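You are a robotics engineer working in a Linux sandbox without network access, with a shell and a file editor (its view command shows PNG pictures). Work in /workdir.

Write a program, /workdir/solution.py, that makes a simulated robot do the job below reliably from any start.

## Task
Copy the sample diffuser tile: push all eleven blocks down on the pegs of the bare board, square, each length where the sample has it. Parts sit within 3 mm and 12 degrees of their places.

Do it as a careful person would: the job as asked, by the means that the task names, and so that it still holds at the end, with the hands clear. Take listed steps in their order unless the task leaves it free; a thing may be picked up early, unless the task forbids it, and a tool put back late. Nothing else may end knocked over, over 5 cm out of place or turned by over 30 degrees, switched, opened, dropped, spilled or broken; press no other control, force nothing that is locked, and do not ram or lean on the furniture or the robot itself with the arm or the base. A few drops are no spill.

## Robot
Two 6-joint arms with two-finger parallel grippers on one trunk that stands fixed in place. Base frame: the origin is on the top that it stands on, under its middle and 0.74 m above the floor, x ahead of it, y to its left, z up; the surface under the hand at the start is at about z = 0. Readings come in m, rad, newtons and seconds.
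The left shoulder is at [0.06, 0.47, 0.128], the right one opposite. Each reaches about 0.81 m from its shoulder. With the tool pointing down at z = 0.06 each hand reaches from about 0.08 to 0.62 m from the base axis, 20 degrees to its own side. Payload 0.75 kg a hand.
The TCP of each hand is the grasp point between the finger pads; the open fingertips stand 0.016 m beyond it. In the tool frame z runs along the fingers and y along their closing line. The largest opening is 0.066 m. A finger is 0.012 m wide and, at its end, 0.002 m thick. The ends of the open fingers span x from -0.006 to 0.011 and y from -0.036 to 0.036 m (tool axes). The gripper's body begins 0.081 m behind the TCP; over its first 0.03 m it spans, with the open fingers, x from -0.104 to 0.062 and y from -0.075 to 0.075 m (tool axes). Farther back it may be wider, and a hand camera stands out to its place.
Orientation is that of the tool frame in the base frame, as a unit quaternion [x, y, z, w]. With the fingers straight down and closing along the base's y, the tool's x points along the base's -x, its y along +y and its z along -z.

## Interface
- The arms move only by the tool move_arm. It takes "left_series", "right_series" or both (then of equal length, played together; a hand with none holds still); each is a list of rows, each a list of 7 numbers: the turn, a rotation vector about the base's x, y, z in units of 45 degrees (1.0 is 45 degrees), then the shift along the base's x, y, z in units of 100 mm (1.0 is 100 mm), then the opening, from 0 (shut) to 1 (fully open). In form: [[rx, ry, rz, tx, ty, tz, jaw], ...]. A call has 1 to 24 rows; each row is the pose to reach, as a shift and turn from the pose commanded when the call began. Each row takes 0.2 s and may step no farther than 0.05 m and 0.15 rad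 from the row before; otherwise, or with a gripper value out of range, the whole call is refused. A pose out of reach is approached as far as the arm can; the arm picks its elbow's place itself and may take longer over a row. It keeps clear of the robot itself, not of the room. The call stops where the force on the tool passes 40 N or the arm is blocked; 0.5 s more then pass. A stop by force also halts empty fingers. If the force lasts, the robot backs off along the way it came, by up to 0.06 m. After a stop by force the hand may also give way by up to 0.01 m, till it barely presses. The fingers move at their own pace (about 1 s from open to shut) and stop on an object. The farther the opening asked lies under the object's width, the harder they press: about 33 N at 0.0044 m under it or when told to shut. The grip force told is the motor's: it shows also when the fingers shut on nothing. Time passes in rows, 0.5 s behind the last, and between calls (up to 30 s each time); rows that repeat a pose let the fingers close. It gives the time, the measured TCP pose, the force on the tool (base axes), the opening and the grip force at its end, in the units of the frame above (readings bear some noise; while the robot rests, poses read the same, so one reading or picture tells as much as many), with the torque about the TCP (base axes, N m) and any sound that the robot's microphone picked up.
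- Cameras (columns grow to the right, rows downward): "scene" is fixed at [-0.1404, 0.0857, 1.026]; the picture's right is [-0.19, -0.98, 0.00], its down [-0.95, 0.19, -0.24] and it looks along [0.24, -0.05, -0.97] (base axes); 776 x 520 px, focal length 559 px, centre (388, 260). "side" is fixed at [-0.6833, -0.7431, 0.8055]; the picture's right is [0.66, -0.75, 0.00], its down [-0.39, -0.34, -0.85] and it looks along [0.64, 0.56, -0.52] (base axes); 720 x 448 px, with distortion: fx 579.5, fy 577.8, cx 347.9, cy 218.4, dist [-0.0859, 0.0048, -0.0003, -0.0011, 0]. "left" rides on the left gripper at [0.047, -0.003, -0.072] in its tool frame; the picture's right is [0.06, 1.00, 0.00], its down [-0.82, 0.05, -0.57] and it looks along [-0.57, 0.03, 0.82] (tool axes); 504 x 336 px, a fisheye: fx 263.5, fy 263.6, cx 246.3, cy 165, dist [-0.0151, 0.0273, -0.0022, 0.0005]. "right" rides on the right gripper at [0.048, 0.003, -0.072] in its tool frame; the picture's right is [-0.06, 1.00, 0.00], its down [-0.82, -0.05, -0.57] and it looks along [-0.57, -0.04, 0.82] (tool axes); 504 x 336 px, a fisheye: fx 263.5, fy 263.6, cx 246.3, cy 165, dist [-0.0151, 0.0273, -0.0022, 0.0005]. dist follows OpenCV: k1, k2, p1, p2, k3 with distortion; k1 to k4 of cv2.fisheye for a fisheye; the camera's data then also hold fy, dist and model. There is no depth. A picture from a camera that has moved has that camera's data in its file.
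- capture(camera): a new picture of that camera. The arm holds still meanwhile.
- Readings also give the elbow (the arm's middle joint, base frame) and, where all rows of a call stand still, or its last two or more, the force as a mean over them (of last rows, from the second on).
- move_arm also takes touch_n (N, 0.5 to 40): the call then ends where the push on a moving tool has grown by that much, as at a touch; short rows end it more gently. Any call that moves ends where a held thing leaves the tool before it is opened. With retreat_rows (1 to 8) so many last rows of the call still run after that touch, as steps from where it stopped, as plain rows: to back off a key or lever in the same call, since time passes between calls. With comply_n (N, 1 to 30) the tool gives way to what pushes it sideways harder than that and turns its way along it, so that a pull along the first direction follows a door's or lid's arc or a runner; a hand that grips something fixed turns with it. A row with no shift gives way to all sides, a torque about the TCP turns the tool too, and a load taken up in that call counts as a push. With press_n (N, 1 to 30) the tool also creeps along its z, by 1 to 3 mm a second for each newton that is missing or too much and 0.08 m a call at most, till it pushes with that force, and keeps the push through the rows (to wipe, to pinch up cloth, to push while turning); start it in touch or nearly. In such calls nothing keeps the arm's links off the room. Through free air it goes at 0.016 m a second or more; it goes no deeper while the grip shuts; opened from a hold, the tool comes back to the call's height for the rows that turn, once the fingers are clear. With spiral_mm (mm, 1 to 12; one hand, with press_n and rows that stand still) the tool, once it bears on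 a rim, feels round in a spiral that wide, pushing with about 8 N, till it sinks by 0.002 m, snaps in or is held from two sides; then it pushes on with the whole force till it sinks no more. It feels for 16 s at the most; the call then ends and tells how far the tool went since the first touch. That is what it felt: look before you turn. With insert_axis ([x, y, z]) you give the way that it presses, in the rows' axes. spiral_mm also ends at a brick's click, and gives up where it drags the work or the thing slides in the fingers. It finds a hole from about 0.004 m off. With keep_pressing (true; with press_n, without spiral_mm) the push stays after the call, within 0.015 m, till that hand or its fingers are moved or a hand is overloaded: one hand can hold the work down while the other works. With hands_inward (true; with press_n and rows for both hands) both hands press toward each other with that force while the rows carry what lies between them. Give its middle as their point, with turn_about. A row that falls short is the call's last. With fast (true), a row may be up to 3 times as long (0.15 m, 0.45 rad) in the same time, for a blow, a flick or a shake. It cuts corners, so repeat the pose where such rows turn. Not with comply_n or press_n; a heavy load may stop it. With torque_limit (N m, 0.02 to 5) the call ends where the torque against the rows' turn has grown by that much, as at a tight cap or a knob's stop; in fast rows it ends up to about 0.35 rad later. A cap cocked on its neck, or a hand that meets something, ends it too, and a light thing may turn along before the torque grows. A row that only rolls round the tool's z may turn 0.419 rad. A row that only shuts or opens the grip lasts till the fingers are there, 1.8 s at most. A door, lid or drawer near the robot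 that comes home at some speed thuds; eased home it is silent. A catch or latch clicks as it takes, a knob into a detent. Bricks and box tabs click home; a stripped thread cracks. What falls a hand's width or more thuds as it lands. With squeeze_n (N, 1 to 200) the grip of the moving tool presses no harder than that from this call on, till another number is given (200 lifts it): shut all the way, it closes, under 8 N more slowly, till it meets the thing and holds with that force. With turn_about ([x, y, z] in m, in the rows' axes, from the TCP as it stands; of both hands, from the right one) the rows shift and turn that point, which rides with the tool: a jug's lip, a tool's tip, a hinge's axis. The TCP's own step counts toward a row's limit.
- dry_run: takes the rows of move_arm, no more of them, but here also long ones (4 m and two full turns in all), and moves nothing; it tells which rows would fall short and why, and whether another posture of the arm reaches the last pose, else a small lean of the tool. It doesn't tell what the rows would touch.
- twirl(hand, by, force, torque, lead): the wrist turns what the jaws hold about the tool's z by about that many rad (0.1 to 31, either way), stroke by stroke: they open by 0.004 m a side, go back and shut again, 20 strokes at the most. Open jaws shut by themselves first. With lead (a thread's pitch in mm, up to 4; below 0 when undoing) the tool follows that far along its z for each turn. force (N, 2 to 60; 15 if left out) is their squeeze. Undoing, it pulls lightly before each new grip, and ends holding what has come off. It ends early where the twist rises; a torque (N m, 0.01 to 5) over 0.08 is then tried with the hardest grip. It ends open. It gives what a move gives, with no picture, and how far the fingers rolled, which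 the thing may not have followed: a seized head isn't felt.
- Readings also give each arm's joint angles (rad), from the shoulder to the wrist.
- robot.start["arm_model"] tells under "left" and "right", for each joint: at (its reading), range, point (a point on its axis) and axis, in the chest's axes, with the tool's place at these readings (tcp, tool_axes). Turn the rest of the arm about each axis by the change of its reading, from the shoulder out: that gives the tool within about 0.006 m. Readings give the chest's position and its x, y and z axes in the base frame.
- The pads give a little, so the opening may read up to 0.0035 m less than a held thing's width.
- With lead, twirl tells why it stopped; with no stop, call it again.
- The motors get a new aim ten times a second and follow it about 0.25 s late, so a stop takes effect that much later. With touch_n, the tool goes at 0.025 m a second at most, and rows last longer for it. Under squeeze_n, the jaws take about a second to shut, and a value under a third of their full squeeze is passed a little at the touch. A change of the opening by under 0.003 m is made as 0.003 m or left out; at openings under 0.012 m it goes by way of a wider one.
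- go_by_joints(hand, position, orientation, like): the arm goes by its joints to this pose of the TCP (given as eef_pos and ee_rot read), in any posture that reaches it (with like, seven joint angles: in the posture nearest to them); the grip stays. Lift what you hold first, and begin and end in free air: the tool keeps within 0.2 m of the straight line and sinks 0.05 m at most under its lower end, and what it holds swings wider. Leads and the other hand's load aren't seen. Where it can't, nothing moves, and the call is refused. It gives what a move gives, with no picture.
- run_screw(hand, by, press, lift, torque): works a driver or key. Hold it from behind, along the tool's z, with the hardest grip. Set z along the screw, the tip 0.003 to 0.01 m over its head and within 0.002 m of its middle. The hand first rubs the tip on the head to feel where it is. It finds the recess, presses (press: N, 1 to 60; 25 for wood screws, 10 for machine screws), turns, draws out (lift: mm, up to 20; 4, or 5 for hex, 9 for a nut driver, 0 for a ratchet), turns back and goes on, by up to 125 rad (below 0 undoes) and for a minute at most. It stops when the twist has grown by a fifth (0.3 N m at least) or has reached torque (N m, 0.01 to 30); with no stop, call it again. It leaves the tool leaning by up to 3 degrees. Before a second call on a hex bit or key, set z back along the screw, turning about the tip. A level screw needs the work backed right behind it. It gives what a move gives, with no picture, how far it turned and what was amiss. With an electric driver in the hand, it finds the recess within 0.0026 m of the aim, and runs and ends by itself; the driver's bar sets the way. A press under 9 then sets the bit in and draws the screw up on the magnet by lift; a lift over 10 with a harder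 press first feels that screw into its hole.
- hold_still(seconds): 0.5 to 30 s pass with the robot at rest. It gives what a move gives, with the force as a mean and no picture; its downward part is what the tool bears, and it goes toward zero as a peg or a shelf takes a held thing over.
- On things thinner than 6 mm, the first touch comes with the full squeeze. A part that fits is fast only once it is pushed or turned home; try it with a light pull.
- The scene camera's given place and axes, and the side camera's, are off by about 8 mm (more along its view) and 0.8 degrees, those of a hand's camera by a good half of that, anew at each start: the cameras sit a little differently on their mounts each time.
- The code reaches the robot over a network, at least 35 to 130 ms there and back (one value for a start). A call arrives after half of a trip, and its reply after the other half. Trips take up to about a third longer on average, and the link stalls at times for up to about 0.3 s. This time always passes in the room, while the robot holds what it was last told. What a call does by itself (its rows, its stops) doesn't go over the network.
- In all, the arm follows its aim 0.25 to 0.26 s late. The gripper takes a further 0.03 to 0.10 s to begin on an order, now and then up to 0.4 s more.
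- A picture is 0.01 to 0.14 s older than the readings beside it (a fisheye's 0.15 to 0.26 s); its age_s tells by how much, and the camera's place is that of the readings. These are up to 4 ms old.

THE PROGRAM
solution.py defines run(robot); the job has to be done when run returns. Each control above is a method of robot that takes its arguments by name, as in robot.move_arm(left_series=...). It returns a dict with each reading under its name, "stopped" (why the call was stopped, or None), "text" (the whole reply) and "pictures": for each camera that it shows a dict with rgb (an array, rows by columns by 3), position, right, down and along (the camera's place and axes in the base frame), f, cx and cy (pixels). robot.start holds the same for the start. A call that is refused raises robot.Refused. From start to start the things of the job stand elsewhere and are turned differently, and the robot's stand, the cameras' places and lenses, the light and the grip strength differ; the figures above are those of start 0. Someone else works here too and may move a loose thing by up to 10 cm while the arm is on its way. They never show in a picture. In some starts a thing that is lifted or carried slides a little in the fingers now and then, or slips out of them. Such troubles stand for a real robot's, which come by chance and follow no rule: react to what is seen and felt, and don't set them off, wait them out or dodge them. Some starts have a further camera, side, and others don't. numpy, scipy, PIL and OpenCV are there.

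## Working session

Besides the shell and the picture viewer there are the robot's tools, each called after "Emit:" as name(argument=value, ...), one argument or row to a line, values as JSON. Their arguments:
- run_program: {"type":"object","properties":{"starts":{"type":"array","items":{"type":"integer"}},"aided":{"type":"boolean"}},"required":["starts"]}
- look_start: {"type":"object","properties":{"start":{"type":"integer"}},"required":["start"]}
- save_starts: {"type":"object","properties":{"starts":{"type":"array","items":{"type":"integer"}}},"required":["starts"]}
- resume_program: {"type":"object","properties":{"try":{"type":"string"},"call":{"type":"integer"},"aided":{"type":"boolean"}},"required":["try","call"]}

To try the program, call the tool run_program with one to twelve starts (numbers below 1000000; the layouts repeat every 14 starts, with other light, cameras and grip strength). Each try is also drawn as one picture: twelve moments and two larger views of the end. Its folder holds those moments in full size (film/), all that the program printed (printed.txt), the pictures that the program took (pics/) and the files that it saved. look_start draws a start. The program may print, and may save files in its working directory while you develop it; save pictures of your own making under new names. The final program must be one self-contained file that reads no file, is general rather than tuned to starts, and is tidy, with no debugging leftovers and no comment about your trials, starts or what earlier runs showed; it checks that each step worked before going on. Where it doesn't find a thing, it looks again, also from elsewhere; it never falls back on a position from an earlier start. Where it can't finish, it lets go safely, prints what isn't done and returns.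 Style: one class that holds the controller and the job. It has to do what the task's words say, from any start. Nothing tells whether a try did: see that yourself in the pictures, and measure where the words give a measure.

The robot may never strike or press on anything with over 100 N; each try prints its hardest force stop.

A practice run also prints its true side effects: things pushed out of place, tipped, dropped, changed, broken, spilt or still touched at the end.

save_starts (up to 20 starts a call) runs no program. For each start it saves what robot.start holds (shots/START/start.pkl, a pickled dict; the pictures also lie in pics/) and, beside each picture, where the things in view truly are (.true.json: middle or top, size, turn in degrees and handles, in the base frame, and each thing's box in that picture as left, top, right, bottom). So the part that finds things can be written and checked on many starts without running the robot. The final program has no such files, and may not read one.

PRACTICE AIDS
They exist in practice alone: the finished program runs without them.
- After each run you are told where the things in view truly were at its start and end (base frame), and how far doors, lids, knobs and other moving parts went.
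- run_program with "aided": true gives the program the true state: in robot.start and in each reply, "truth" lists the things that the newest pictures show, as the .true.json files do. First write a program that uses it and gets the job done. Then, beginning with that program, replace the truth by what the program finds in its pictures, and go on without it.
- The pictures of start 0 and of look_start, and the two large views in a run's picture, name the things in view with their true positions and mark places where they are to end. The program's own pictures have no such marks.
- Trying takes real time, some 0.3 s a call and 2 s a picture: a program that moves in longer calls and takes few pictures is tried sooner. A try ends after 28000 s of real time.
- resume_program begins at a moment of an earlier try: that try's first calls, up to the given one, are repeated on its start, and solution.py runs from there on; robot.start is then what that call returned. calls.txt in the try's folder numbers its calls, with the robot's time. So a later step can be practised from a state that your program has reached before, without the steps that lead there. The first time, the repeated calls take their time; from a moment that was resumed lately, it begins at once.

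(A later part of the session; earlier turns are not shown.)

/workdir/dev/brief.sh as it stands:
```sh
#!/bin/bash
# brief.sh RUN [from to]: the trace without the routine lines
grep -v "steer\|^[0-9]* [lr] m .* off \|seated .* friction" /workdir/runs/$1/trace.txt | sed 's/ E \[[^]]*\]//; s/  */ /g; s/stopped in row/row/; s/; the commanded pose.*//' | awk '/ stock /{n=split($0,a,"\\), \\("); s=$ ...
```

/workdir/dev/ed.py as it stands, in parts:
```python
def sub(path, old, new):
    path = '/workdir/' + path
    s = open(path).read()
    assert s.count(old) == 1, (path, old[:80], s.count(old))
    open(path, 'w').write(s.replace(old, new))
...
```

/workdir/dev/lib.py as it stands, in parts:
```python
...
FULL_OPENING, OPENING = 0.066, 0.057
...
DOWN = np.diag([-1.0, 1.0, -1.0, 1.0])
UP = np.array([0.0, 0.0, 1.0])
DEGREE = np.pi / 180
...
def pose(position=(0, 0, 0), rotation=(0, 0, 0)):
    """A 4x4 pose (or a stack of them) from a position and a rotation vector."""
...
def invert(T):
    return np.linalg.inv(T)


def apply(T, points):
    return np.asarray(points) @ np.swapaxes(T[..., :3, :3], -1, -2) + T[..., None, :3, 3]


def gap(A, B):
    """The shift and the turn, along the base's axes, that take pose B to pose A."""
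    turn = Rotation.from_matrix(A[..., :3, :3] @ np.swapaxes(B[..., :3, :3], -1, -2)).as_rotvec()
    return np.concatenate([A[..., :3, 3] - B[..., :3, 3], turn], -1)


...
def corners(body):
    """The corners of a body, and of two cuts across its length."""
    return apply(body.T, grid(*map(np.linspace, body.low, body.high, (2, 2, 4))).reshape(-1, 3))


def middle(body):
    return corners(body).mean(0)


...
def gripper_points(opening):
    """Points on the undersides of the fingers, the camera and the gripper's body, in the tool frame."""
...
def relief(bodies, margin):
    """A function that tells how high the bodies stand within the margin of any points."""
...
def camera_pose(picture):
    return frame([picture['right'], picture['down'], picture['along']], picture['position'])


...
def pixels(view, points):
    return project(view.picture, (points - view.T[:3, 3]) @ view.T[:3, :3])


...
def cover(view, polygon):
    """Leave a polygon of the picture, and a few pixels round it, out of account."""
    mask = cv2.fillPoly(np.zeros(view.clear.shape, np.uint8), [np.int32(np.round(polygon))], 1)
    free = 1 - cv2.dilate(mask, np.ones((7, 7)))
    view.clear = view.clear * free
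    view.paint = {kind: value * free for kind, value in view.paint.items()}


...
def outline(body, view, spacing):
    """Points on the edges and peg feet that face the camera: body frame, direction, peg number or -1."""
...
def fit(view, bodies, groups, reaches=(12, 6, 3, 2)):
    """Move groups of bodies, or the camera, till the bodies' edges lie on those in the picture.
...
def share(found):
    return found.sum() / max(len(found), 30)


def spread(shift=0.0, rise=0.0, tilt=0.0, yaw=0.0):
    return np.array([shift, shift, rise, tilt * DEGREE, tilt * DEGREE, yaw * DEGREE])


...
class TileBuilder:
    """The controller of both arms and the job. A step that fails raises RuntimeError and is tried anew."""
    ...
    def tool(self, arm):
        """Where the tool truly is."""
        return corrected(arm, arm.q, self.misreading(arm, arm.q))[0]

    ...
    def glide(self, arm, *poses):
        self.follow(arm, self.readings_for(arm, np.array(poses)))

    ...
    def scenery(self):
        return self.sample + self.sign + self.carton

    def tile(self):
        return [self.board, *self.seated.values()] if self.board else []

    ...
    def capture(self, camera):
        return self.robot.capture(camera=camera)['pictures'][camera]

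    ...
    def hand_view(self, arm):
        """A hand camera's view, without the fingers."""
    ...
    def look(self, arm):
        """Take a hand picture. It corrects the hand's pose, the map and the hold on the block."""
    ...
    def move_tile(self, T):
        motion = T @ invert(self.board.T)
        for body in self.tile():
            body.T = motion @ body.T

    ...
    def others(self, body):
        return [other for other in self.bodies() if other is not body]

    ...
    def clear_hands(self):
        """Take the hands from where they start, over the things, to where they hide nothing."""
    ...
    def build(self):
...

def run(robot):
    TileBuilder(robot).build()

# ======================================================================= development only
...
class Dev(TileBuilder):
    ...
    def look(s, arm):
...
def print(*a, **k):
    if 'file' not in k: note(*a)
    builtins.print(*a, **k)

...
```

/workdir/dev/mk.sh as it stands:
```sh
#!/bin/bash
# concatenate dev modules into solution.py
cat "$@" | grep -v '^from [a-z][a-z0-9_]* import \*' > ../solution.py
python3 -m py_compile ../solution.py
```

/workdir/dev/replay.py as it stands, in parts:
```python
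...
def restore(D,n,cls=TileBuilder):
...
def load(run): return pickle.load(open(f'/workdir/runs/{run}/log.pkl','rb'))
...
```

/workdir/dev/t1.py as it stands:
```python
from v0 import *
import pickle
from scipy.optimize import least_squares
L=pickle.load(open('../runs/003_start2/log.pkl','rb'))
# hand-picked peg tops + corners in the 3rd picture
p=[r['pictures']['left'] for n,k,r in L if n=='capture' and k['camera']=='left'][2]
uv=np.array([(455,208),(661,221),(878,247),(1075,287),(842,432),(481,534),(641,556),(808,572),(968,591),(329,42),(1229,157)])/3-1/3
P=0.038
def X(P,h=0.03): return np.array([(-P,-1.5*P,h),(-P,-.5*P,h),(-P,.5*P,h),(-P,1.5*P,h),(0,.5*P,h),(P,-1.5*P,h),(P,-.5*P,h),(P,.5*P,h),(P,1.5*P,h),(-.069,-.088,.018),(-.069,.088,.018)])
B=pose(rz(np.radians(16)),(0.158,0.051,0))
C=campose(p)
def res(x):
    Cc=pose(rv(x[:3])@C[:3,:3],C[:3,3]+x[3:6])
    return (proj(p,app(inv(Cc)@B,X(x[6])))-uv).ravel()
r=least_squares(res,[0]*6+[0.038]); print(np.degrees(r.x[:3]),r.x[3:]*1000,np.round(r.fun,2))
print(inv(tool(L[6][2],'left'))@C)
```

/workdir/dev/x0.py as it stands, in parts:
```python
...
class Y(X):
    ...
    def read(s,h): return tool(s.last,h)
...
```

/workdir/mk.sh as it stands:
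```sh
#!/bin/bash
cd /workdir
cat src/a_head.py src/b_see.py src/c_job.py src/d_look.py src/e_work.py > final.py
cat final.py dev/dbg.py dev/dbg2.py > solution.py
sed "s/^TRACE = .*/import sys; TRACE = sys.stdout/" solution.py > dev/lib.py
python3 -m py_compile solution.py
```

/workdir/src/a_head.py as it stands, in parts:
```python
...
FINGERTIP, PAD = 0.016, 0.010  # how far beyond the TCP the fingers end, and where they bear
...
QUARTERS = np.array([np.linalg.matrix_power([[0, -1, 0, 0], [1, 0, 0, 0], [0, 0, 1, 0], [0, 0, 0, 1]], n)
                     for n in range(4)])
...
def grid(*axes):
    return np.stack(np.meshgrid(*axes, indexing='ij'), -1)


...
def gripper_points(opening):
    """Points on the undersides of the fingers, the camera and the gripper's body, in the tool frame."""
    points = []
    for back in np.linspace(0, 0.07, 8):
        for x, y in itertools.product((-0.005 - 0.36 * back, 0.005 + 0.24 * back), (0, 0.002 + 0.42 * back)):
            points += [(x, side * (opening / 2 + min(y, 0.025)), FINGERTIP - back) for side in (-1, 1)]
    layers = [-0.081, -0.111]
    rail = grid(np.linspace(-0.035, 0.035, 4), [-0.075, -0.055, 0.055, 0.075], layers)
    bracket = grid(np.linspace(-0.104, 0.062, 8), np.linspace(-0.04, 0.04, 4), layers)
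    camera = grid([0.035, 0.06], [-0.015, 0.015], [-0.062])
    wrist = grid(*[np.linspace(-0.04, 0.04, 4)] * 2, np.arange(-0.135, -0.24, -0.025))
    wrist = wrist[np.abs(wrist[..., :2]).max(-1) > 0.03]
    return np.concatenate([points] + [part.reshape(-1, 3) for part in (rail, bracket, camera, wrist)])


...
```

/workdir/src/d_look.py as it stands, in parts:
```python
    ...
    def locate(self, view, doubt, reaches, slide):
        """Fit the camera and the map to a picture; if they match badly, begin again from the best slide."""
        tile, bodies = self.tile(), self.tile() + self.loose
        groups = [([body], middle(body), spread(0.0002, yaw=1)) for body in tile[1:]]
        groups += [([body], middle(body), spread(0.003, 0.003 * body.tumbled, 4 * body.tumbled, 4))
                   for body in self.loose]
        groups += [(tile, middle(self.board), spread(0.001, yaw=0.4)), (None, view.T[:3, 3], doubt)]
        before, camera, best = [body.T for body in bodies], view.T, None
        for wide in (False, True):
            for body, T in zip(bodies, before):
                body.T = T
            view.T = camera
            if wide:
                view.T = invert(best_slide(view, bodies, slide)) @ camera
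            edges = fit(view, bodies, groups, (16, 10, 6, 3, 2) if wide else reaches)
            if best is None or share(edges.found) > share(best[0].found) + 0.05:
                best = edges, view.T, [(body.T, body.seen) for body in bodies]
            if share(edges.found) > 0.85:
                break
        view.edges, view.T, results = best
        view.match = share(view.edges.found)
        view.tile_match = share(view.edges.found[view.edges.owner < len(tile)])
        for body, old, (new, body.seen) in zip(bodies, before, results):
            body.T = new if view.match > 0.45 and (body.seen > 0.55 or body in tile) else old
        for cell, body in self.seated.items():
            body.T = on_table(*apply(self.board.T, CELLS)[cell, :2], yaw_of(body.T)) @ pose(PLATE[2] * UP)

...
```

View /workdir/tmp/m.jpg

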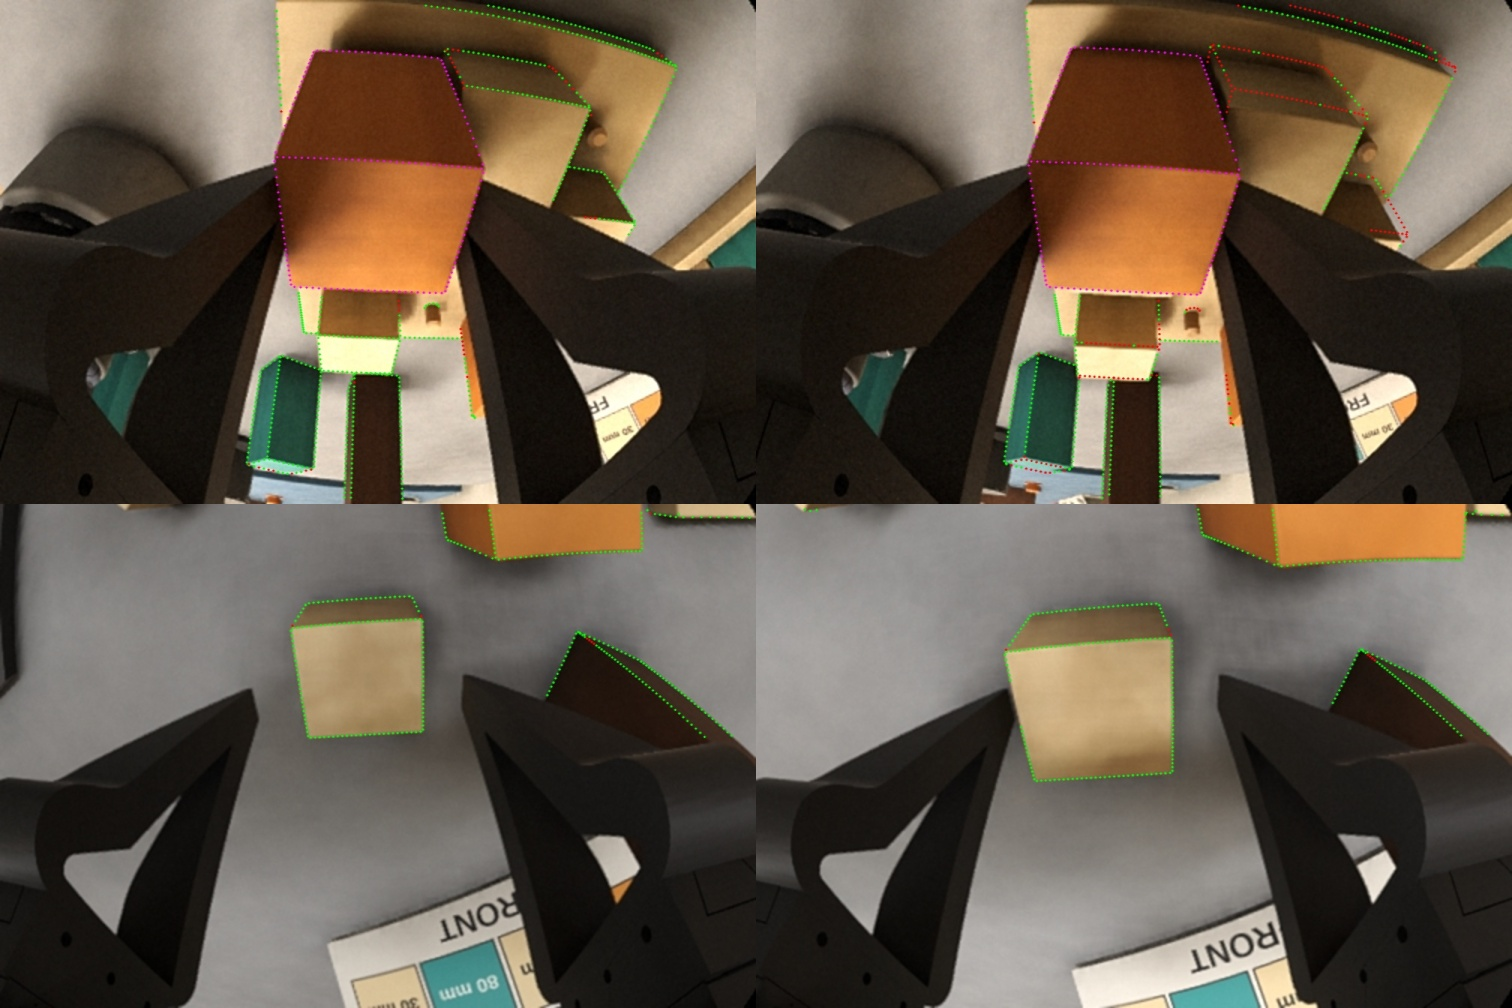

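```bash
cd /workdir && cat > dev/t80.py <<'EOF'
from replay import *
D=load('038_start89')
for n in (52,56,62,73):
    j,arm=restore(D,n); v=j.look(arm); T=j.tool(arm)
    b=min([b for b in j.loose if b.kind=='brown'],key=lambda b:np.linalg.norm(middle(b)-T[:3,3]))
    c=corners(b); c=c[c[:,2]>0.1]
    builtins.print(n,'tool',T[:3,3]*1e3,'F',arm.force,'\n',(apply(invert(T),c)*1e3).round().tolist())
    for o in j.scenery():
        c=apply(invert(T),corners(o)); k=np.linalg.norm(c[:,:2],axis=1).argmin()
        if np.linalg.norm(c[k,:2])<0.16: builtins.print('   ',o.kind,(c[k]*1e3).round(),o.high[2])
D=load('038_start86')
for n in (187,189):
    j,arm=restore(D,n); B=j.board.T.copy(); moved=np.linalg.norm(arm.q-arm.sightings[-1][0]); t0=j.tool(arm); v=j.look(arm)
    builtins.print(n,moved,v.match,v.tile_match,gap(j.board.T,B)*U,gap(j.tool(arm),t0)*U)
j,arm=restore(D,189); t0=j.tool(arm); B=j.board.T.copy()
view=j.hand_view(arm); arm.held.T=j.tool(arm)@arm.grip
cover(view, cv2.convexHull(np.float32(pixels(view, apply(arm.held.T, outline(arm.held, view, 8)[0]))))[:, 0])
for d in [(0,0),(.004,0),(-.004,0),(0,.004),(0,-.004),(0,-.008),(0,0.008)]:
    j.move_tile(pose((*d,0))@B); view.T=t0@arm.mount
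    e=fit(view,j.tile()+j.loose,[(j.tile(),middle(j.board),spread(.003,yaw=1)),(None,view.T[:3,3],.25*spread(0.01, 0.008, 2.5, 2.5))],(10,6,3,2))
    builtins.print(d,share(e.found),gap(j.board.T,B)*U,gap(view.T,t0@arm.mount)*U)
EOF
cd dev && python t80.py
```

```text
52 tool [ 229.59 -268.58   31.28] F [-1.2 -1.8 10.7] 
 [[6.0, 83.0, -72.0], [-5.0, 117.0, -72.0], [-28.0, 71.0, -72.0], [-39.0, 106.0, -72.0]]
56 tool [ 230.3  -268.55   31.16] F [ 0.1 -2.7 17.3] 
 [[6.0, 83.0, -73.0], [-5.0, 117.0, -72.0], [-28.0, 71.0, -72.0], [-39.0, 106.0, -72.0]]
62 tool [ 229.47 -268.28   31.81] F [ 0.2 -2.  14.8] 
 [[6.0, 83.0, -72.0], [-5.0, 117.0, -72.0], [-28.0, 71.0, -72.0], [-39.0, 106.0, -72.0]]
73 tool [ 227.44 -269.94   26.21] F [0.  0.2 1.3] 
 [[84.0, -6.0, -78.0], [119.0, 5.0, -78.0], [73.0, 28.0, -79.0], [108.0, 39.0, -79.0]]
187 0.026907248094147424 0.9369676320272572 0.9254498714652957 [-0.03 -0.03  0.   -0.    0.    0.03] [ 0.07  0.26  0.05  0.03  0.   -0.02]
189 0.0931557835026898 0.6453287197231834 0.5319693094629157 [-0.13 -0.25  0.   -0.   -0.    0.03] [ 0.21  0.58 -0.46  0.63  0.58  0.05]
(0, 0) 0.6952054794520548 [-0.28 -2.92  0.   -0.    0.    0.17] [-0.65 -0.56 -0.51  0.27  0.32  0.24]
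(0.004, 0) 0.9327731092436975 [ 0.55 -3.81  0.   -0.    0.   -0.01] [-0.26  0.71 -0.85  0.08  0.18  0.09]
(-0.004, 0) 0.6845753899480069 [-0.64 -2.56  0.   -0.    0.    0.22] [-0.98 -0.74 -0.26  0.33  0.38  0.32]
(0, 0.004) 0.5868794326241135 [-1.38  4.65  0.   -0.   -0.    0.34] [ 0.27 -1.46  0.82  1.65  0.61  0.1 ]
(0, -0.004) 0.9327731092436975 [ 0.3  -3.9   0.   -0.    0.    0.07] [-0.64  0.52 -0.85  0.08  0.18  0.17]
(0, -0.008) 0.9294117647058824 [ 0.27 -4.01  0.   -0.    0.    0.09] [-0.7   0.38 -0.84  0.09  0.19  0.18]
(0, 0.008) 0.5701754385964912 [-2.68  9.09 -0.    0.    0.   -0.2 ] [-0.08  1.21 -0.64  0.05  0.1   0.01]
```

```bash
cd /workdir && cp solution.py tmp/devbuild.py && python - <<'EOF'
src=open('final.py').read().replace("def run(robot):\n    TileBuilder(robot).build()\n","")
src+='''
import pickle
def run(robot):
    j = TileBuilder(robot); j.clear_hands(); L, R = j.arms; out = []
    R.jaw = OPENING / FULL_OPENING
    for yaw in (90, 0):
        j.glide(R, pose((0.25, -0.10, 0.2), yaw * DEGREE * UP) @ DOWN)
        for x in (0.25,):
            T = pose((x, 0.04, 0.22), -90 * DEGREE * UP) @ pose(rotation=(0, -60 * DEGREE, 0)) @ pose(rotation=np.pi * UP * 0) @ DOWN
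            for T in (T,):
                try:
                    j.glide(L, T)
                except RuntimeError as e: print(e)
                out.append((j.capture('left'), j.tool(L), j.tool(R), R.opening))
    pickle.dump(out, open('o.pkl', 'wb'))
'''
open('solution.py','w').write(src)
import sys; sys.path.insert(0,'dev')
from lib import *
T = pose((.25, 0.04, 0.22), -90 * DEGREE * UP) @ pose(rotation=(0, -60 * DEGREE, 0)) @ DOWN
import builtins; builtins.print(T.round(2), T[:3,:3]@[-0.57,0.03,0.82], apply(T,[[.047,0,-.072]]))
EOF
```

```text
[[-0.    1.    0.    0.25]
 [ 0.5   0.   -0.87  0.04]
 [-0.87  0.   -0.5   0.22]
 [ 0.    0.    0.    1.  ]] [ 0.03 -1.    0.08] [[0.25 0.13 0.22]]
```

```bash
cd /workdir && sed -i 's/pose((0.25, -0.10, 0.2), yaw/pose((0.25, -0.10, 0.17), yaw/; s/T = pose((x, 0.04, 0.22)/T = pose((x, 0.05, 0.25)/' solution.py && tail -16 solution.py
```

```text
import pickle
def run(robot):
    j = TileBuilder(robot); j.clear_hands(); L, R = j.arms; out = []
    R.jaw = OPENING / FULL_OPENING
    for yaw in (90, 0):
        j.glide(R, pose((0.25, -0.10, 0.17), yaw * DEGREE * UP) @ DOWN)
        for x in (0.25,):
            T = pose((x, 0.05, 0.25), -90 * DEGREE * UP) @ pose(rotation=(0, -60 * DEGREE, 0)) @ pose(rotation=np.pi * UP * 0) @ DOWN
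            for T in (T,):
                try:
                    j.glide(L, T)
                except RuntimeError as e: print(e)
                out.append((j.capture('left'), j.tool(L), j.tool(R), R.opening))
    pickle.dump(out, open('o.pkl', 'wb'))
```

Emit:
run_program(
  starts=[0],
  aided=true,
)

```text
start 0: the program ran to its end; ended at 23 s after 10 calls; force stops 0; side effects: none; picture: runs/039_start0/film.png
truly, at the start (base frame, m): pegged diffuser board middle [0.162, -0.006, 0.015], turned -65.0 degrees; medium diffuser block middle [0.02, 0.186, 0.028], turned -102.0 degrees; short diffuser block middle [0.089, -0.236, 0.015], turned -75.0 degrees; long diffuser block middle [0.25, -0.155, 0.04], turned -76.0 degrees; short diffuser block middle [0.128, 0.216, 0.015], turned -99.0 degrees; short diffuser block middle [0.175, -0.326, 0.015], turned -75.0 degrees; extra long diffuser block middle [0.026, 0.094, 0.053], turned -103.0 degrees; long diffuser block middle [0.211, 0.199, 0.04], turned -89.0 degrees; long diffuser block middle [0.003, -0.237, 0.04], turned -72.0 degrees; short diffuser block middle [0.238, 0.269, 0.015], turned -118.0 degrees; extra long diffuser block middle [0.111, -0.159, 0.053], turned -73.0 degrees; medium diffuser block middle [0.206, -0.226, 0.028], turned -109.0 degrees; sample diffuser tile middle [0.391, -0.04, 0.062], turned -83.0 degrees; sample sign middle [0.441, -0.312, 0.107], turned -100.0 degrees; offcuts carton middle [0.5, 0.408, 0.06], turned -86.0 degrees
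truly, at the end (base frame, m): pegged diffuser board middle [0.162, -0.006, 0.015], turned -65.0 degrees; medium diffuser block middle [0.02, 0.186, 0.028], turned -102.0 degrees; short diffuser block middle [0.089, -0.236, 0.015], turned -75.0 degrees; long diffuser block middle [0.25, -0.155, 0.04], turned -76.0 degrees; short diffuser block middle [0.128, 0.216, 0.015], turned -99.0 degrees; short diffuser block middle [0.175, -0.326, 0.015], turned -75.0 degrees; extra long diffuser block middle [0.026, 0.094, 0.053], turned -103.0 degrees; long diffuser block middle [0.211, 0.199, 0.04], turned -89.0 degrees; long diffuser block middle [0.003, -0.237, 0.04], turned -72.0 degrees; short diffuser block middle [0.238, 0.269, 0.015], turned -118.0 degrees; extra long diffuser block middle [0.111, -0.159, 0.053], turned -73.0 degrees; medium diffuser block middle [0.206, -0.226, 0.028], turned -109.0 degrees; sample diffuser tile middle [0.391, -0.04, 0.062], turned -83.0 degrees; sample sign middle [0.441, -0.312, 0.107], turned -100.0 degrees
```

```bash
cd /workdir && cp final.py solution.py && cat > dev/t81.py <<'EOF'
import pickle, builtins
from lib import *
out=pickle.load(open('/workdir/runs/039_start0/o.pkl','rb')); ims=[]
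for pic,TL,TR,op in out:
    view=Record(picture=pic,T=camera_pose(pic))
    g=(np.clip(pic['rgb']/255.,0,1)**0.55*255).astype(np.uint8)[...,::-1]
    im=cv2.resize(g,None,fx=4,fy=4,interpolation=cv2.INTER_CUBIC)
    for p in pixels(view,apply(TR,gripper_points(op))):
        cv2.circle(im,tuple(int(x) for x in (p+.5)*4),2,(0,0,255),-1)
    c=pixels(view,apply(TR,[[0,0,-.05]]))[0]*4; x,y=int(c[0]),int(c[1])
    ims.append(im[max(y-380,0):y+380,x-480:x+480][::-1,::-1]); builtins.print(op,c)
cv2.imwrite('/workdir/tmp/m.jpg',np.hstack(ims))
EOF
cd dev && python t81.py
```

```text
0.057 [962.9  457.01]
0.057 [967.44 441.01]
```

View /workdir/tmp/m.jpg

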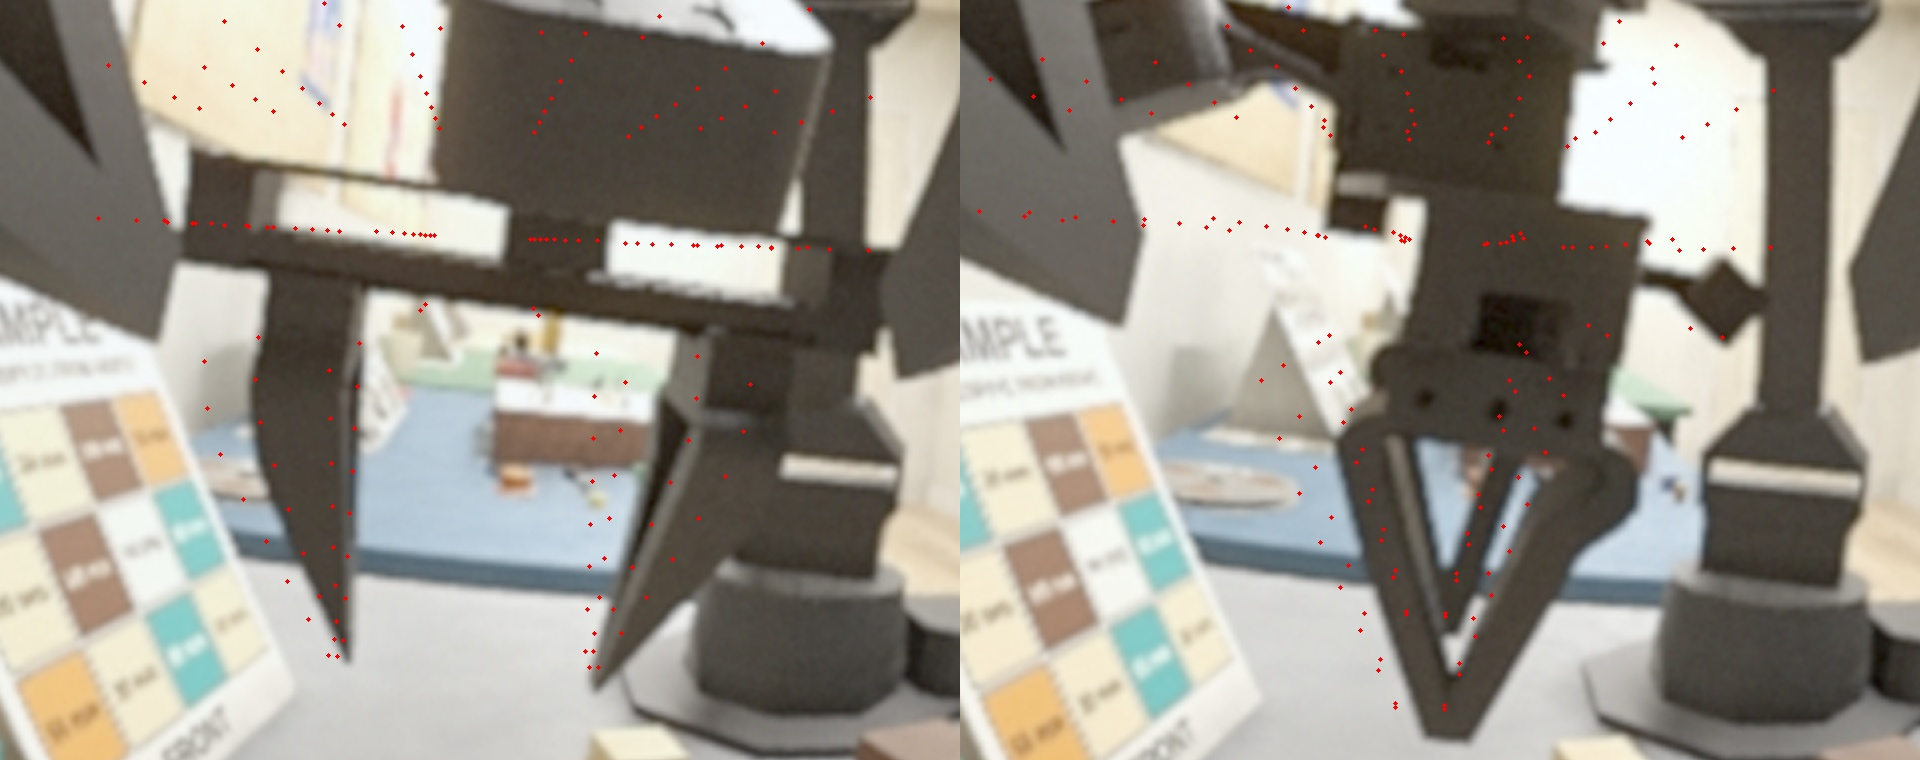

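```bash
cd /workdir && rm -rf src_v6 && cp -r src src_v6 && grep -n "def gripper_points\|def locate\|stalls += 5" src/*.py && cat dev/ed.py && (cd dev && time python replay.py '038_*' 2 before) && sed -n 1,200p dev/t70.py | head -50
```

```text
src/a_head.py:259:def gripper_points(opening):
src/d_look.py:6:    def locate(self, view, doubt, reaches, slide):
src/e_work.py:315:                stalls += 5 if above > 0.006 else 1
def sub(path, old, new):
    path = '/workdir/' + path
    s = open(path).read()
    assert s.count(old) == 1, (path, old[:80], s.count(old))
    open(path, 'w').write(s.replace(old, new))
def cut(path, a, b, new):
    path = '/workdir/' + path
    s = open(path).read()
    i = s.index(a); j = s.index(b, i) if b else len(s)
    open(path, 'w').write(s[:i] + new + s[j:])
936 match [0.   0.   0.85 0.91 0.94] tile [0.71 0.81 0.85 0.9  0.94]
936 match [0.   0.   0.85 0.91 0.94] tile [0.71 0.81 0.85 0.9  0.94]
from t22 import *
def one(s):
    j=world(s);out=[]; j.make_way=lambda arm=None:None
    try:
        while len(j.seated)<11:
            m=j.next_move();c=m.cell
            top=max([LENGTH[o.kind] for o in j.seated.values()]+[PEG_HEIGHT])
            q,ok=inverse(m.arm,np.array([raised(m.end,top+CLEARANCE+SLIDE),raised(m.block.T@m.hold,.07)]),spare=0)
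            load=apply(invert(m.hold)@invert(m.block.T),corners(m.block))
            way=j.route(m.arm,m.block.T@m.hold,raised(m.end,top+CLEARANCE+SLIDE),load,m.block); e=inverse(m.arm,way,spare=0)
            m.block.T=m.target
            if c is not None: j.loose.remove(m.block);j.seated[c]=m.block;j.board.pegs.remove(c)
            if e[0][:,2].min()<.8 or c is None: out.append('%s%s%s/%.1f e%.2f w%.2f'%(m.arm.name[0],m.block.kind[:2],c,m.cost,q[:,2].min(),e[0][:,2].min()))
    except RuntimeError as e: out.append(str(e))
    return s,out
from multiprocessing import Pool
cv2.setNumThreads(1)
with Pool(2) as p:
    for r in p.imap(one,range(14)): builtins.print(*r)
real	2m40.608s
user	5m13.649s
sys	0m2.295s
```

```bash
cd /workdir/dev && python t70.py > ../tmp/plan_before.txt; python - <<'EOF'
from ed import *
sub('src/a_head.py', '''        for x, y in itertools.product((-0.005 - 0.36 * back, 0.005 + 0.24 * back), (0, 0.002 + 0.42 * back)):
            points += [(x, side * (opening / 2 + min(y, 0.025)), FINGERTIP - back) for side in (-1, 1)]
    layers = [-0.081, -0.111]
    rail = grid(np.linspace(-0.035, 0.035, 4), [-0.075, -0.055, 0.055, 0.075], layers)
    bracket = grid(np.linspace(-0.104, 0.062, 8), np.linspace(-0.04, 0.04, 4), layers)
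''', '''        width, thickness = min(0.005 + 0.4 * back, 0.03), min(0.002 + 0.42 * back, 0.025)
        for x, y, side in itertools.product((-width, width), (0, thickness), (-1, 1)):
            points.append((x, side * (opening / 2 + y), FINGERTIP - back))
    rail = grid(np.linspace(-0.035, 0.035, 4), [-0.077, -0.055, 0.055, 0.077], [-0.071, -0.111])
    bracket = grid(np.linspace(-0.104, 0.062, 8), np.linspace(-0.04, 0.04, 4), [-0.081, -0.111])
''')
sub('src/e_work.py', "stalls += 5 if above > 0.006 else 1", "stalls += 5 if lowest > gate + 0.006 else 1")
sub('src/d_look.py', '''        """Fit the camera and the map to a picture; if they match badly, begin again from the best slide."""''',
'''        """Fit the camera and the map to a picture.

        If they match badly, begin again from the camera's best slide, then with the tile pushed a little each way.
        """''')
sub('src/d_look.py', '''        for wide in (False, True):
            for body, T in zip(bodies, before):
                body.T = T
            view.T = camera
''', '''        for wide, push in [(False, 0), (True, 0)] + [(False, 0.004 * quarter[:3, 0]) for quarter in QUARTERS]:
            for body, T in zip(bodies, before):
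                body.T = pose(push) @ T if body in tile else T
            view.T = camera
''')
EOF
cd .. && ./mk.sh && cd dev && python t70.py > ../tmp/plan_after.txt; diff ../tmp/plan_before.txt ../tmp/plan_after.txt; time python replay.py '038_*' 2 after; python - <<'EOF'
import pickle, numpy as np
A,B=(pickle.load(open(f'/workdir/tmp/{n}.pkl','rb')) for n in ('before','after'))
for a,b in zip(A,B):
    d=np.linalg.norm(a[5][:3,3]-b[5][:3,3])*1e3
    if d>0.05: print(a[0],a[1],'%.2f>%.2f tile %.2f>%.2f n %d  d %.1f'%(a[2],b[2],a[3],b[3],b[4],d))
EOF
```

```text
3,4c3,4
< 2 ['rbr2/2.1 e0.60 w0.60']
< 3 ['lte10/1.3 e0.58 w0.58', 'lbr5/1.2 e0.79 w0.79']
---
> 2 ['rbe1/4.9 e0.60 w0.60', 'lbeNone/15.2 e2.34 w2.08', 'rbr2/2.1 e0.60 w0.60']
> 3 ['lte10/1.2 e0.58 w0.58', 'lbr5/1.2 e0.79 w0.79']
6c6
< 5 ['lbr5/1.2 e0.78 w0.78']
---
> 5 ['lbe1/8.0 e0.62 w0.62', 'lbr5/1.2 e0.78 w0.78']
10c10
< 9 ['lbr5/5.2 e0.52 w0.52']
---
> 9 []
13c13
< 12 []
---
> 12 ['lbe11/7.8 e0.75 w0.75']
936 match [0.   0.   0.85 0.91 0.94] tile [0.71 0.81 0.85 0.9  0.94]
936 match [0.   0.   0.85 0.91 0.94] tile [0.71 0.81 0.85 0.9  0.94]
038_start83 222 0.40>0.47 tile 0.40>0.47 n 23  d 1.0
real	3m11.616s
user	6m8.452s
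sys	0m2.653s
```

```bash
cd /workdir/dev && python - <<'EOF'
from ed import *
sub('src/a_head.py', '''    rail = grid(np.linspace(-0.035, 0.035, 4), [-0.077, -0.055, 0.055, 0.077], [-0.071, -0.111])
    bracket = grid(np.linspace(-0.104, 0.062, 8), np.linspace(-0.04, 0.04, 4), [-0.081, -0.111])
''', '''    ends, layers = [-0.076, -0.055, 0.055, 0.076], [-0.081, -0.111]
    rail, motor = grid([-0.019, 0, 0.019], ends, [-0.071]), grid(np.linspace(-0.035, 0.035, 4), ends, layers)
    bracket = grid(np.linspace(-0.104, 0.062, 8), np.linspace(-0.04, 0.04, 4), layers)
''')
sub('src/a_head.py', "(rail, bracket, camera, wrist)", "(rail, motor, bracket, camera, wrist)")
EOF
cd .. && ./mk.sh && cd dev && python t70.py > ../tmp/plan_after.txt; diff ../tmp/plan_before.txt ../tmp/plan_after.txt; python t80.py | grep "^18"; cat t22.py | head -40
```

```text
3,4c3,4
< 2 ['rbr2/2.1 e0.60 w0.60']
< 3 ['lte10/1.3 e0.58 w0.58', 'lbr5/1.2 e0.79 w0.79']
---
> 2 ['rbe1/4.9 e0.60 w0.60', 'lbeNone/15.1 e2.34 w2.08', 'rbr2/2.1 e0.60 w0.60']
> 3 ['lte10/1.2 e0.58 w0.58', 'lbr5/1.2 e0.79 w0.79']
6c6
< 5 ['lbr5/1.2 e0.78 w0.78']
---
> 5 ['lbe1/8.0 e0.62 w0.62', 'lbr5/1.2 e0.78 w0.78']
10c10
< 9 ['lbr5/5.2 e0.52 w0.52']
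---
> 9 []
13c13
< 12 []
---
> 12 ['lbe11/7.8 e0.75 w0.75']
187 0.026907248094147424 0.9369676320272572 0.9254498714652957 [-0.03 -0.03  0.   -0.    0.    0.03] [ 0.07  0.26  0.05  0.03  0.   -0.02]
189 0.0931557835026898 0.9493243243243243 0.9359605911330049 [ 0.13 -3.95  0.   -0.    0.    0.01] [-0.88  0.53 -0.81  0.14  0.19  0.13]
from lib import *
import json
# offline: the planner on the true layouts
PAT='teal beige brown orange beige brown - teal orange beige teal beige'.split()
class Fake:
    Refused=Exception
    def __init__(s,st): s.start=st
    def dry_run(s,**k): return {'text':'every row is in reach'}
def world(s):
    st=pickle.load(open(f'../shots/{s}/start.pkl','rb'))
    tr={(x['name'],round(x['centre'][0]+.0004,2),round(x['centre'][1]+.0004,2)):x for k in range(s%14,54,14) for n in ('scene','side') if __import__('os').path.exists(f'../shots/{k}/pics/000_{n}.true.json') for x in json.load(open(f'../shots/{k}/pics/000_{n}.true.json'))['things']}
    j=TileBuilder(Fake(st));B=true_bodies(tr.values());j.board=B[0];j.loose=B[1:]
    j.board.pegs=[c for c in range(12) if c!=6];j.pattern={c:PAT[c] for c in j.board.pegs}
    for t in tr.values():
        T=on_table(*t['centre'][:2],np.radians(t['yaw']+90))
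        if 'tile' in t['name']: j.sample=[box('beige',PLATE,T)]+[block(k if k!='-' else 'beige',T@pose(c)) for k,c in zip(PAT,CELLS)]
        if 'sign' in t['name']: j.sign=[box('card',(d,SIGN_WIDTH,h),T@pose((x,0,0))) for x,d,h in SIGN_STEPS]
        if 'carton' in t['name']: j.carton=[box('card',np.add(CARTON,(.012,.012,.006)),T)]
    for a in j.arms: a.q=a.aim=inverse(a,(pose(REST*(1,a.side,1))@DOWN)[None])[0][0]
    return j
if __name__=='__main__':
  for s in range(14):
    j=world(s);out=[];t=time.time()
    try:
        while len(j.seated)<11:
            m=j.next_move();c=m.cell;q2=inverse(m.arm,(m.block.T@m.hold)[None])[0][0,2];r=room(m.arm,m.block.T@m.hold,gripper_points(OPENING));out+=['MOVE%s'%(m.block.T[:2,3]*1e3).round()]*(c is None);m.block.T=m.target
            if c is not None: j.loose.remove(m.block);j.seated[c]=m.block;j.board.pegs.remove(c)
            out.append('%s%s%d/%.1f'%(m.arm.name[0],m.block.kind[:2],np.degrees(np.arctan2(np.dot(m.hold[:3,0],UP)*-1,-m.hold[2,2])).round(),m.cost)+('(%d)'%(1e3*r) if r<.03 else '')+('[%.1f]'%q2 if q2>2.45 else ''))
    except RuntimeError as e: out.append(str(e))
    builtins.print(s,len(j.loose),' '.join(out),'%.1f'%(time.time()-t))
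```

```bash
cd /workdir && dev/brief.sh 038_start86 | grep -A5 "== move left beige" | cut -c1-150; cat > dev/t82.py <<'EOF'
from replay import *
import re
# nearest approach of tall loose blocks / scenery to the rail, at every grip in the logs
for p in sorted(glob.glob('/workdir/runs/038_*')):
    D=load(os.path.basename(p)); txt=open(p+'/trace.txt').read()
    for n in [int(m) for m in re.findall(r'^(\d+) gripped',txt,re.M)]:
        k=max(x for x in D['states'] if x<=n); j,arm=restore(D,k); T=j.tool(arm)
        pts=apply(T,gripper_points(OPENING)); own=min(j.loose,key=lambda b:np.linalg.norm(middle(b)[:2]-T[:2,3]))
        out=[(pts[:,2]-relief(j.others(own),m)(pts)) for m in (0,.005)]
        if out[1].min()<0.002:
            i=out[1].argmin(); builtins.print(os.path.basename(p),n,own.kind,(middle(own)[:2]*1e3).round(),'clear %.1f %.1f'%(out[0].min()*1e3,out[1].min()*1e3),(gripper_points(OPENING)[i]*1e3).round(),'F',arm.force)
EOF
cd dev && python t82.py
```

```text
== move left beige [323.11 279.03] cell 1 cost 2.5 pitch 0 tip 0 1.1s
19 l m 0.98/545 b0.94 pick err [ 8.94 1.42 63.35 1.36 0.04 -0.55] seen 1.00 hole -0.00 F [-1. 3. -0.] 0.1s
21 l m 0.95/493 b0.88 pick err [-0.59 3.44 30.19 0.05 0.08 0.06] seen 0.99 hole -0.01 F [1. 1. 0.] 0.1s
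23 l m 0.93/435 b0.67 pick err [-0.75 0.27 0.63 -0.24 -0.07 -0.26] seen 0.96 hole -0.01 F [-0. 0. 0.] 0.1s
24 gripped 0.0351 32.1
36 l m 0.96/489 b0.94 F [ 0. -0. -1.] 0.1s
--
== move left beige [123.58 312.68] cell 4 cost 10.7 pitch 0 tip 0 0.5s
112 l m 0.98/230 b0.00 pick err [ 2.38 1.8 65.5 -0.48 0.56 -0.09] seen 1.00 hole 0.00 F [ 0. -0. 1.] 0.1s
114 l m 0.99/225 b0.00 pick err [-0.47 -0.73 30.45 0.32 -0.07 0.49] seen 0.99 hole -0.01 F [-0. 1. 2.] 0.1s
116 l m 0.89/302 b0.00 pick err [ 0.17 0.55 0.84 0.18 -0.42 -0.23] seen 0.97 hole 0.00 F [-1. 0. 1.] 0.1s
117 gripped 0.0351 31.8
136 l m 0.91/962 b0.88 F [-1. -0. -2.] 0.2s
038_start78 120 beige [ 187. -332.] clear 1.9 1.9 [-80. -13. -81.] F [0.4 0.  2.3]
038_start81 62 beige [ 72. 242.] clear 9.5 0.8 [-80. -40. -81.] F [-0.5 -0.8  0.9]
038_start81 267 teal [ 154. -207.] clear -38.6 -59.9 [ 17.  43. -14.] F [-0.6 -0.1  1.6]
038_start82 24 beige [ 208. -295.] clear 1.9 1.9 [-80. -13. -81.] F [0.1 0.8 2.1]
038_start85 102 beige [ 241. -309.] clear 8.8 -1.4 [ 29. -54. -44.] F [1.2 0.5 0.6]
038_start86 45 beige [ 154. -231.] clear 1.6 1.6 [-104.  -40.  -81.] F [ 0.4 -0.3  1.7]
038_start86 117 beige [124. 312.] clear 2.4 -34.6 [ 29.  54. -44.] F [-0.7  0.1  1.2]
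038_start87 47 beige [107. 244.] clear 1.3 1.3 [-104.   13.  -81.] F [-0.3 -0.3  1.2]
```

```bash
cd /workdir/dev && python - <<'EOF'
from ed import *
sub('src/a_head.py', '''        for x, y, side in itertools.product((-width, width), (0, thickness), (-1, 1)):
            points.append((x, side * (opening / 2 + y), FINGERTIP - back))
''', '''        for x, y in ((-width, 0), (width, 0), (-0.9 * width, thickness), (0.7 * width, thickness)):
            points += [(x, side * (opening / 2 + y), FINGERTIP - back) for side in (-1, 1)]
''')
EOF
cd .. && ./mk.sh && cd dev && python t70.py > ../tmp/plan_after.txt; diff ../tmp/plan_before.txt ../tmp/plan_after.txt; cat t64.py; cat t73.py
```

```text
4c4
< 3 ['lte10/1.3 e0.58 w0.58', 'lbr5/1.2 e0.79 w0.79']
---
> 3 ['lte10/1.2 e0.58 w0.58', 'lbr5/1.2 e0.79 w0.79']
10c10
< 9 ['lbr5/5.2 e0.52 w0.52']
---
> 9 []
13c13
< 12 []
---
> 12 ['lbe11/7.8 e0.75 w0.75']
from t22 import *
import copy
def case(seed):
    rng=np.random.default_rng(seed); j=world(seed%14); j.make_way=lambda arm=None:None
    for k in range(rng.integers(0,11)):
        m=j.next_move(); m.block.T=m.target; j.loose.remove(m.block);j.seated[m.cell]=m.block;j.board.pegs.remove(m.cell)
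    m=j.next_move(); b=m.block; a,z=b.T[:3,3].copy(),m.target[:3,3]
    for _ in range(500):
        p=a+(z-a)*rng.uniform(0,.7)**2/.7+rng.normal(0,.05,3); u=rng.uniform()
        T=on_table(p[0],p[1],rng.uniform(0,6.3)); b.T=T@laid(b.kind) if u<.85 else T; b.inverted=u>.93
        pts=apply(b.T,grid(*map(np.linspace,b.low,b.high,(3,3,8))).reshape(-1,3))
        if vacant(pts,j.others(b),0.002).all() and np.hypot(*pts[:,:2].T).min()>.04 and min(np.hypot(*(pts-x.points[0])[:,:2].T).min() for x in j.arms)>.1: break
    txt='%d %s %s ax %s inv %d seated %d:'%(seed,b.kind,(middle(b)*1e3).round()[:2],b.T[:3,2].round(1),b.inverted,len(j.seated)); t=time.time(); kind=b.kind; ok=False
    for step in range(12):
        try: m=j.next_move()
        except RuntimeError as e: txt+=' STUCK'; break
        tip=np.degrees(np.arcsin(abs(m.hold[2,1])+0)) if 0 else np.degrees(np.arccos(min(1,np.abs(m.hold[:2,1]).max())))
        txt+=' %s%s%s%.0f'%(m.arm.name[0],'' if m.block is b else '('+m.block.kind[:2]+')','S' if m.cell is not None else 'T' if standing(m.block)!=(m.target[2,2]>.7) else 'M',m.cost)+('t%.0f'%tip if tip>1 else '')
        settle(m.block,m.target)
        if m.cell is not None:
            j.loose.remove(m.block);j.seated[m.cell]=m.block;j.board.pegs.remove(m.cell)
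            if not j.open_cells(kind): ok=True; break
    return ok,txt+' %.0fs'%(time.time()-t)
if __name__=='__main__':
    from multiprocessing import Pool
    cv2.setNumThreads(1)
    seeds=range(int(sys.argv[1]),int(sys.argv[2])) if sys.argv[1]!='-' else list(map(int,sys.argv[2:]))
    with Pool(2) as p:
        for ok,txt in p.imap_unordered(case,seeds): builtins.print('ok  ' if ok else 'FAIL',txt,flush=True)
from t22 import *
# someone moves a block by up to 10 cm, to near the scenery or the robot
def case(seed):
    rng=np.random.default_rng(seed); j=world(seed%14); j.make_way=lambda arm=None:None
    for k in range(rng.choice([0,0,0,1,2,3,4,5,6,7,8,9,10])):
        m=j.next_move(); m.block.T=m.target; j.loose.remove(m.block);j.seated[m.cell]=m.block;j.board.pegs.remove(m.cell)
    m=j.next_move(); b=m.block; a=b.T[:3,3].copy(); best=None
    for _ in range(12):
        r,w=rng.uniform(.03,.1),rng.uniform(0,6.3)
        b.T=on_table(a[0]+r*np.cos(w),a[1]+r*np.sin(w),rng.uniform(0,6.3))
        pts=apply(b.T,grid(*map(np.linspace,b.low,b.high,(3,3,2))).reshape(-1,3))
        if vacant(pts,j.others(b),0.004).all() and np.hypot(*pts[:,:2].T).min()>.045 and min(np.hypot(*(pts-x.points[0])[:,:2].T).min() for x in j.arms)>.1:
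            best=b.T
            if not vacant(pts,j.scenery(),0.03).all() or np.hypot(*pts[:,:2].T).min()<.07 or min(np.hypot(*(pts-x.points[0])[:,:2].T).min() for x in j.arms)<.13: break
    if best is None: return True,'%d none'%seed
    b.T=best
    txt='%d %s %s seated %d:'%(seed,b.kind,(middle(b)*1e3).round()[:2],len(j.seated)); t=time.time(); kind=b.kind; ok=False
    for step in range(12):
        try: m=j.next_move()
        except RuntimeError as e: txt+=' STUCK'; break
        tip=np.degrees(np.arccos(min(1,np.abs(m.hold[:2,1]).max())))
        txt+=' %s%s%s%.0f'%(m.arm.name[0],'' if m.block is b else '('+m.block.kind[:2]+')','S' if m.cell is not None else 'T' if standing(m.block)!=(m.target[2,2]>.7) else 'M',m.cost)+('t%.0f'%tip if tip>1 else '')
        settle(m.block,m.target)
        if m.cell is not None:
            j.loose.remove(m.block);j.seated[m.cell]=m.block;j.board.pegs.remove(m.cell)
            if not j.open_cells(kind): ok=True; break
    return ok,txt+' %.0fs'%(time.time()-t)
if __name__=='__main__':
    from multiprocessing import Pool
    cv2.setNumThreads(1)
    seeds=range(int(sys.argv[1]),int(sys.argv[2])) if sys.argv[1]!='-' else list(map(int,sys.argv[2:]))
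    with Pool(2) as p:
        for ok,txt in p.imap_unordered(case,seeds): builtins.print('ok  ' if ok else 'FAIL',txt,flush=True)
```

```bash
cd /workdir/dev && (timeout 280 python t73.py 0 120 > ../tmp/t73.txt; timeout 290 python t64.py 0 120 > ../tmp/t64.txt); for f in t73 t64; do grep -c "^ok" ../tmp/$f.txt; grep FAIL ../tmp/$f.txt; done
```

```text
77
58
```

```bash
cd /workdir && pkill -f t64.py; pkill -f t73.py; echo '{10:[0,4,6,8,9],11:[1,3,5,7,10],12:[2,4,7,9,10],13:[0,5,6,8,9],14:[1,2,4,7,10],15:[3,5,6,8,9],16:[0,2,6,9,10],17:[1,4,5,8,10]}' > dev/drops.txt && ./mk.sh && awk 'length>120' final.py | wc -l
```

```text
0
```

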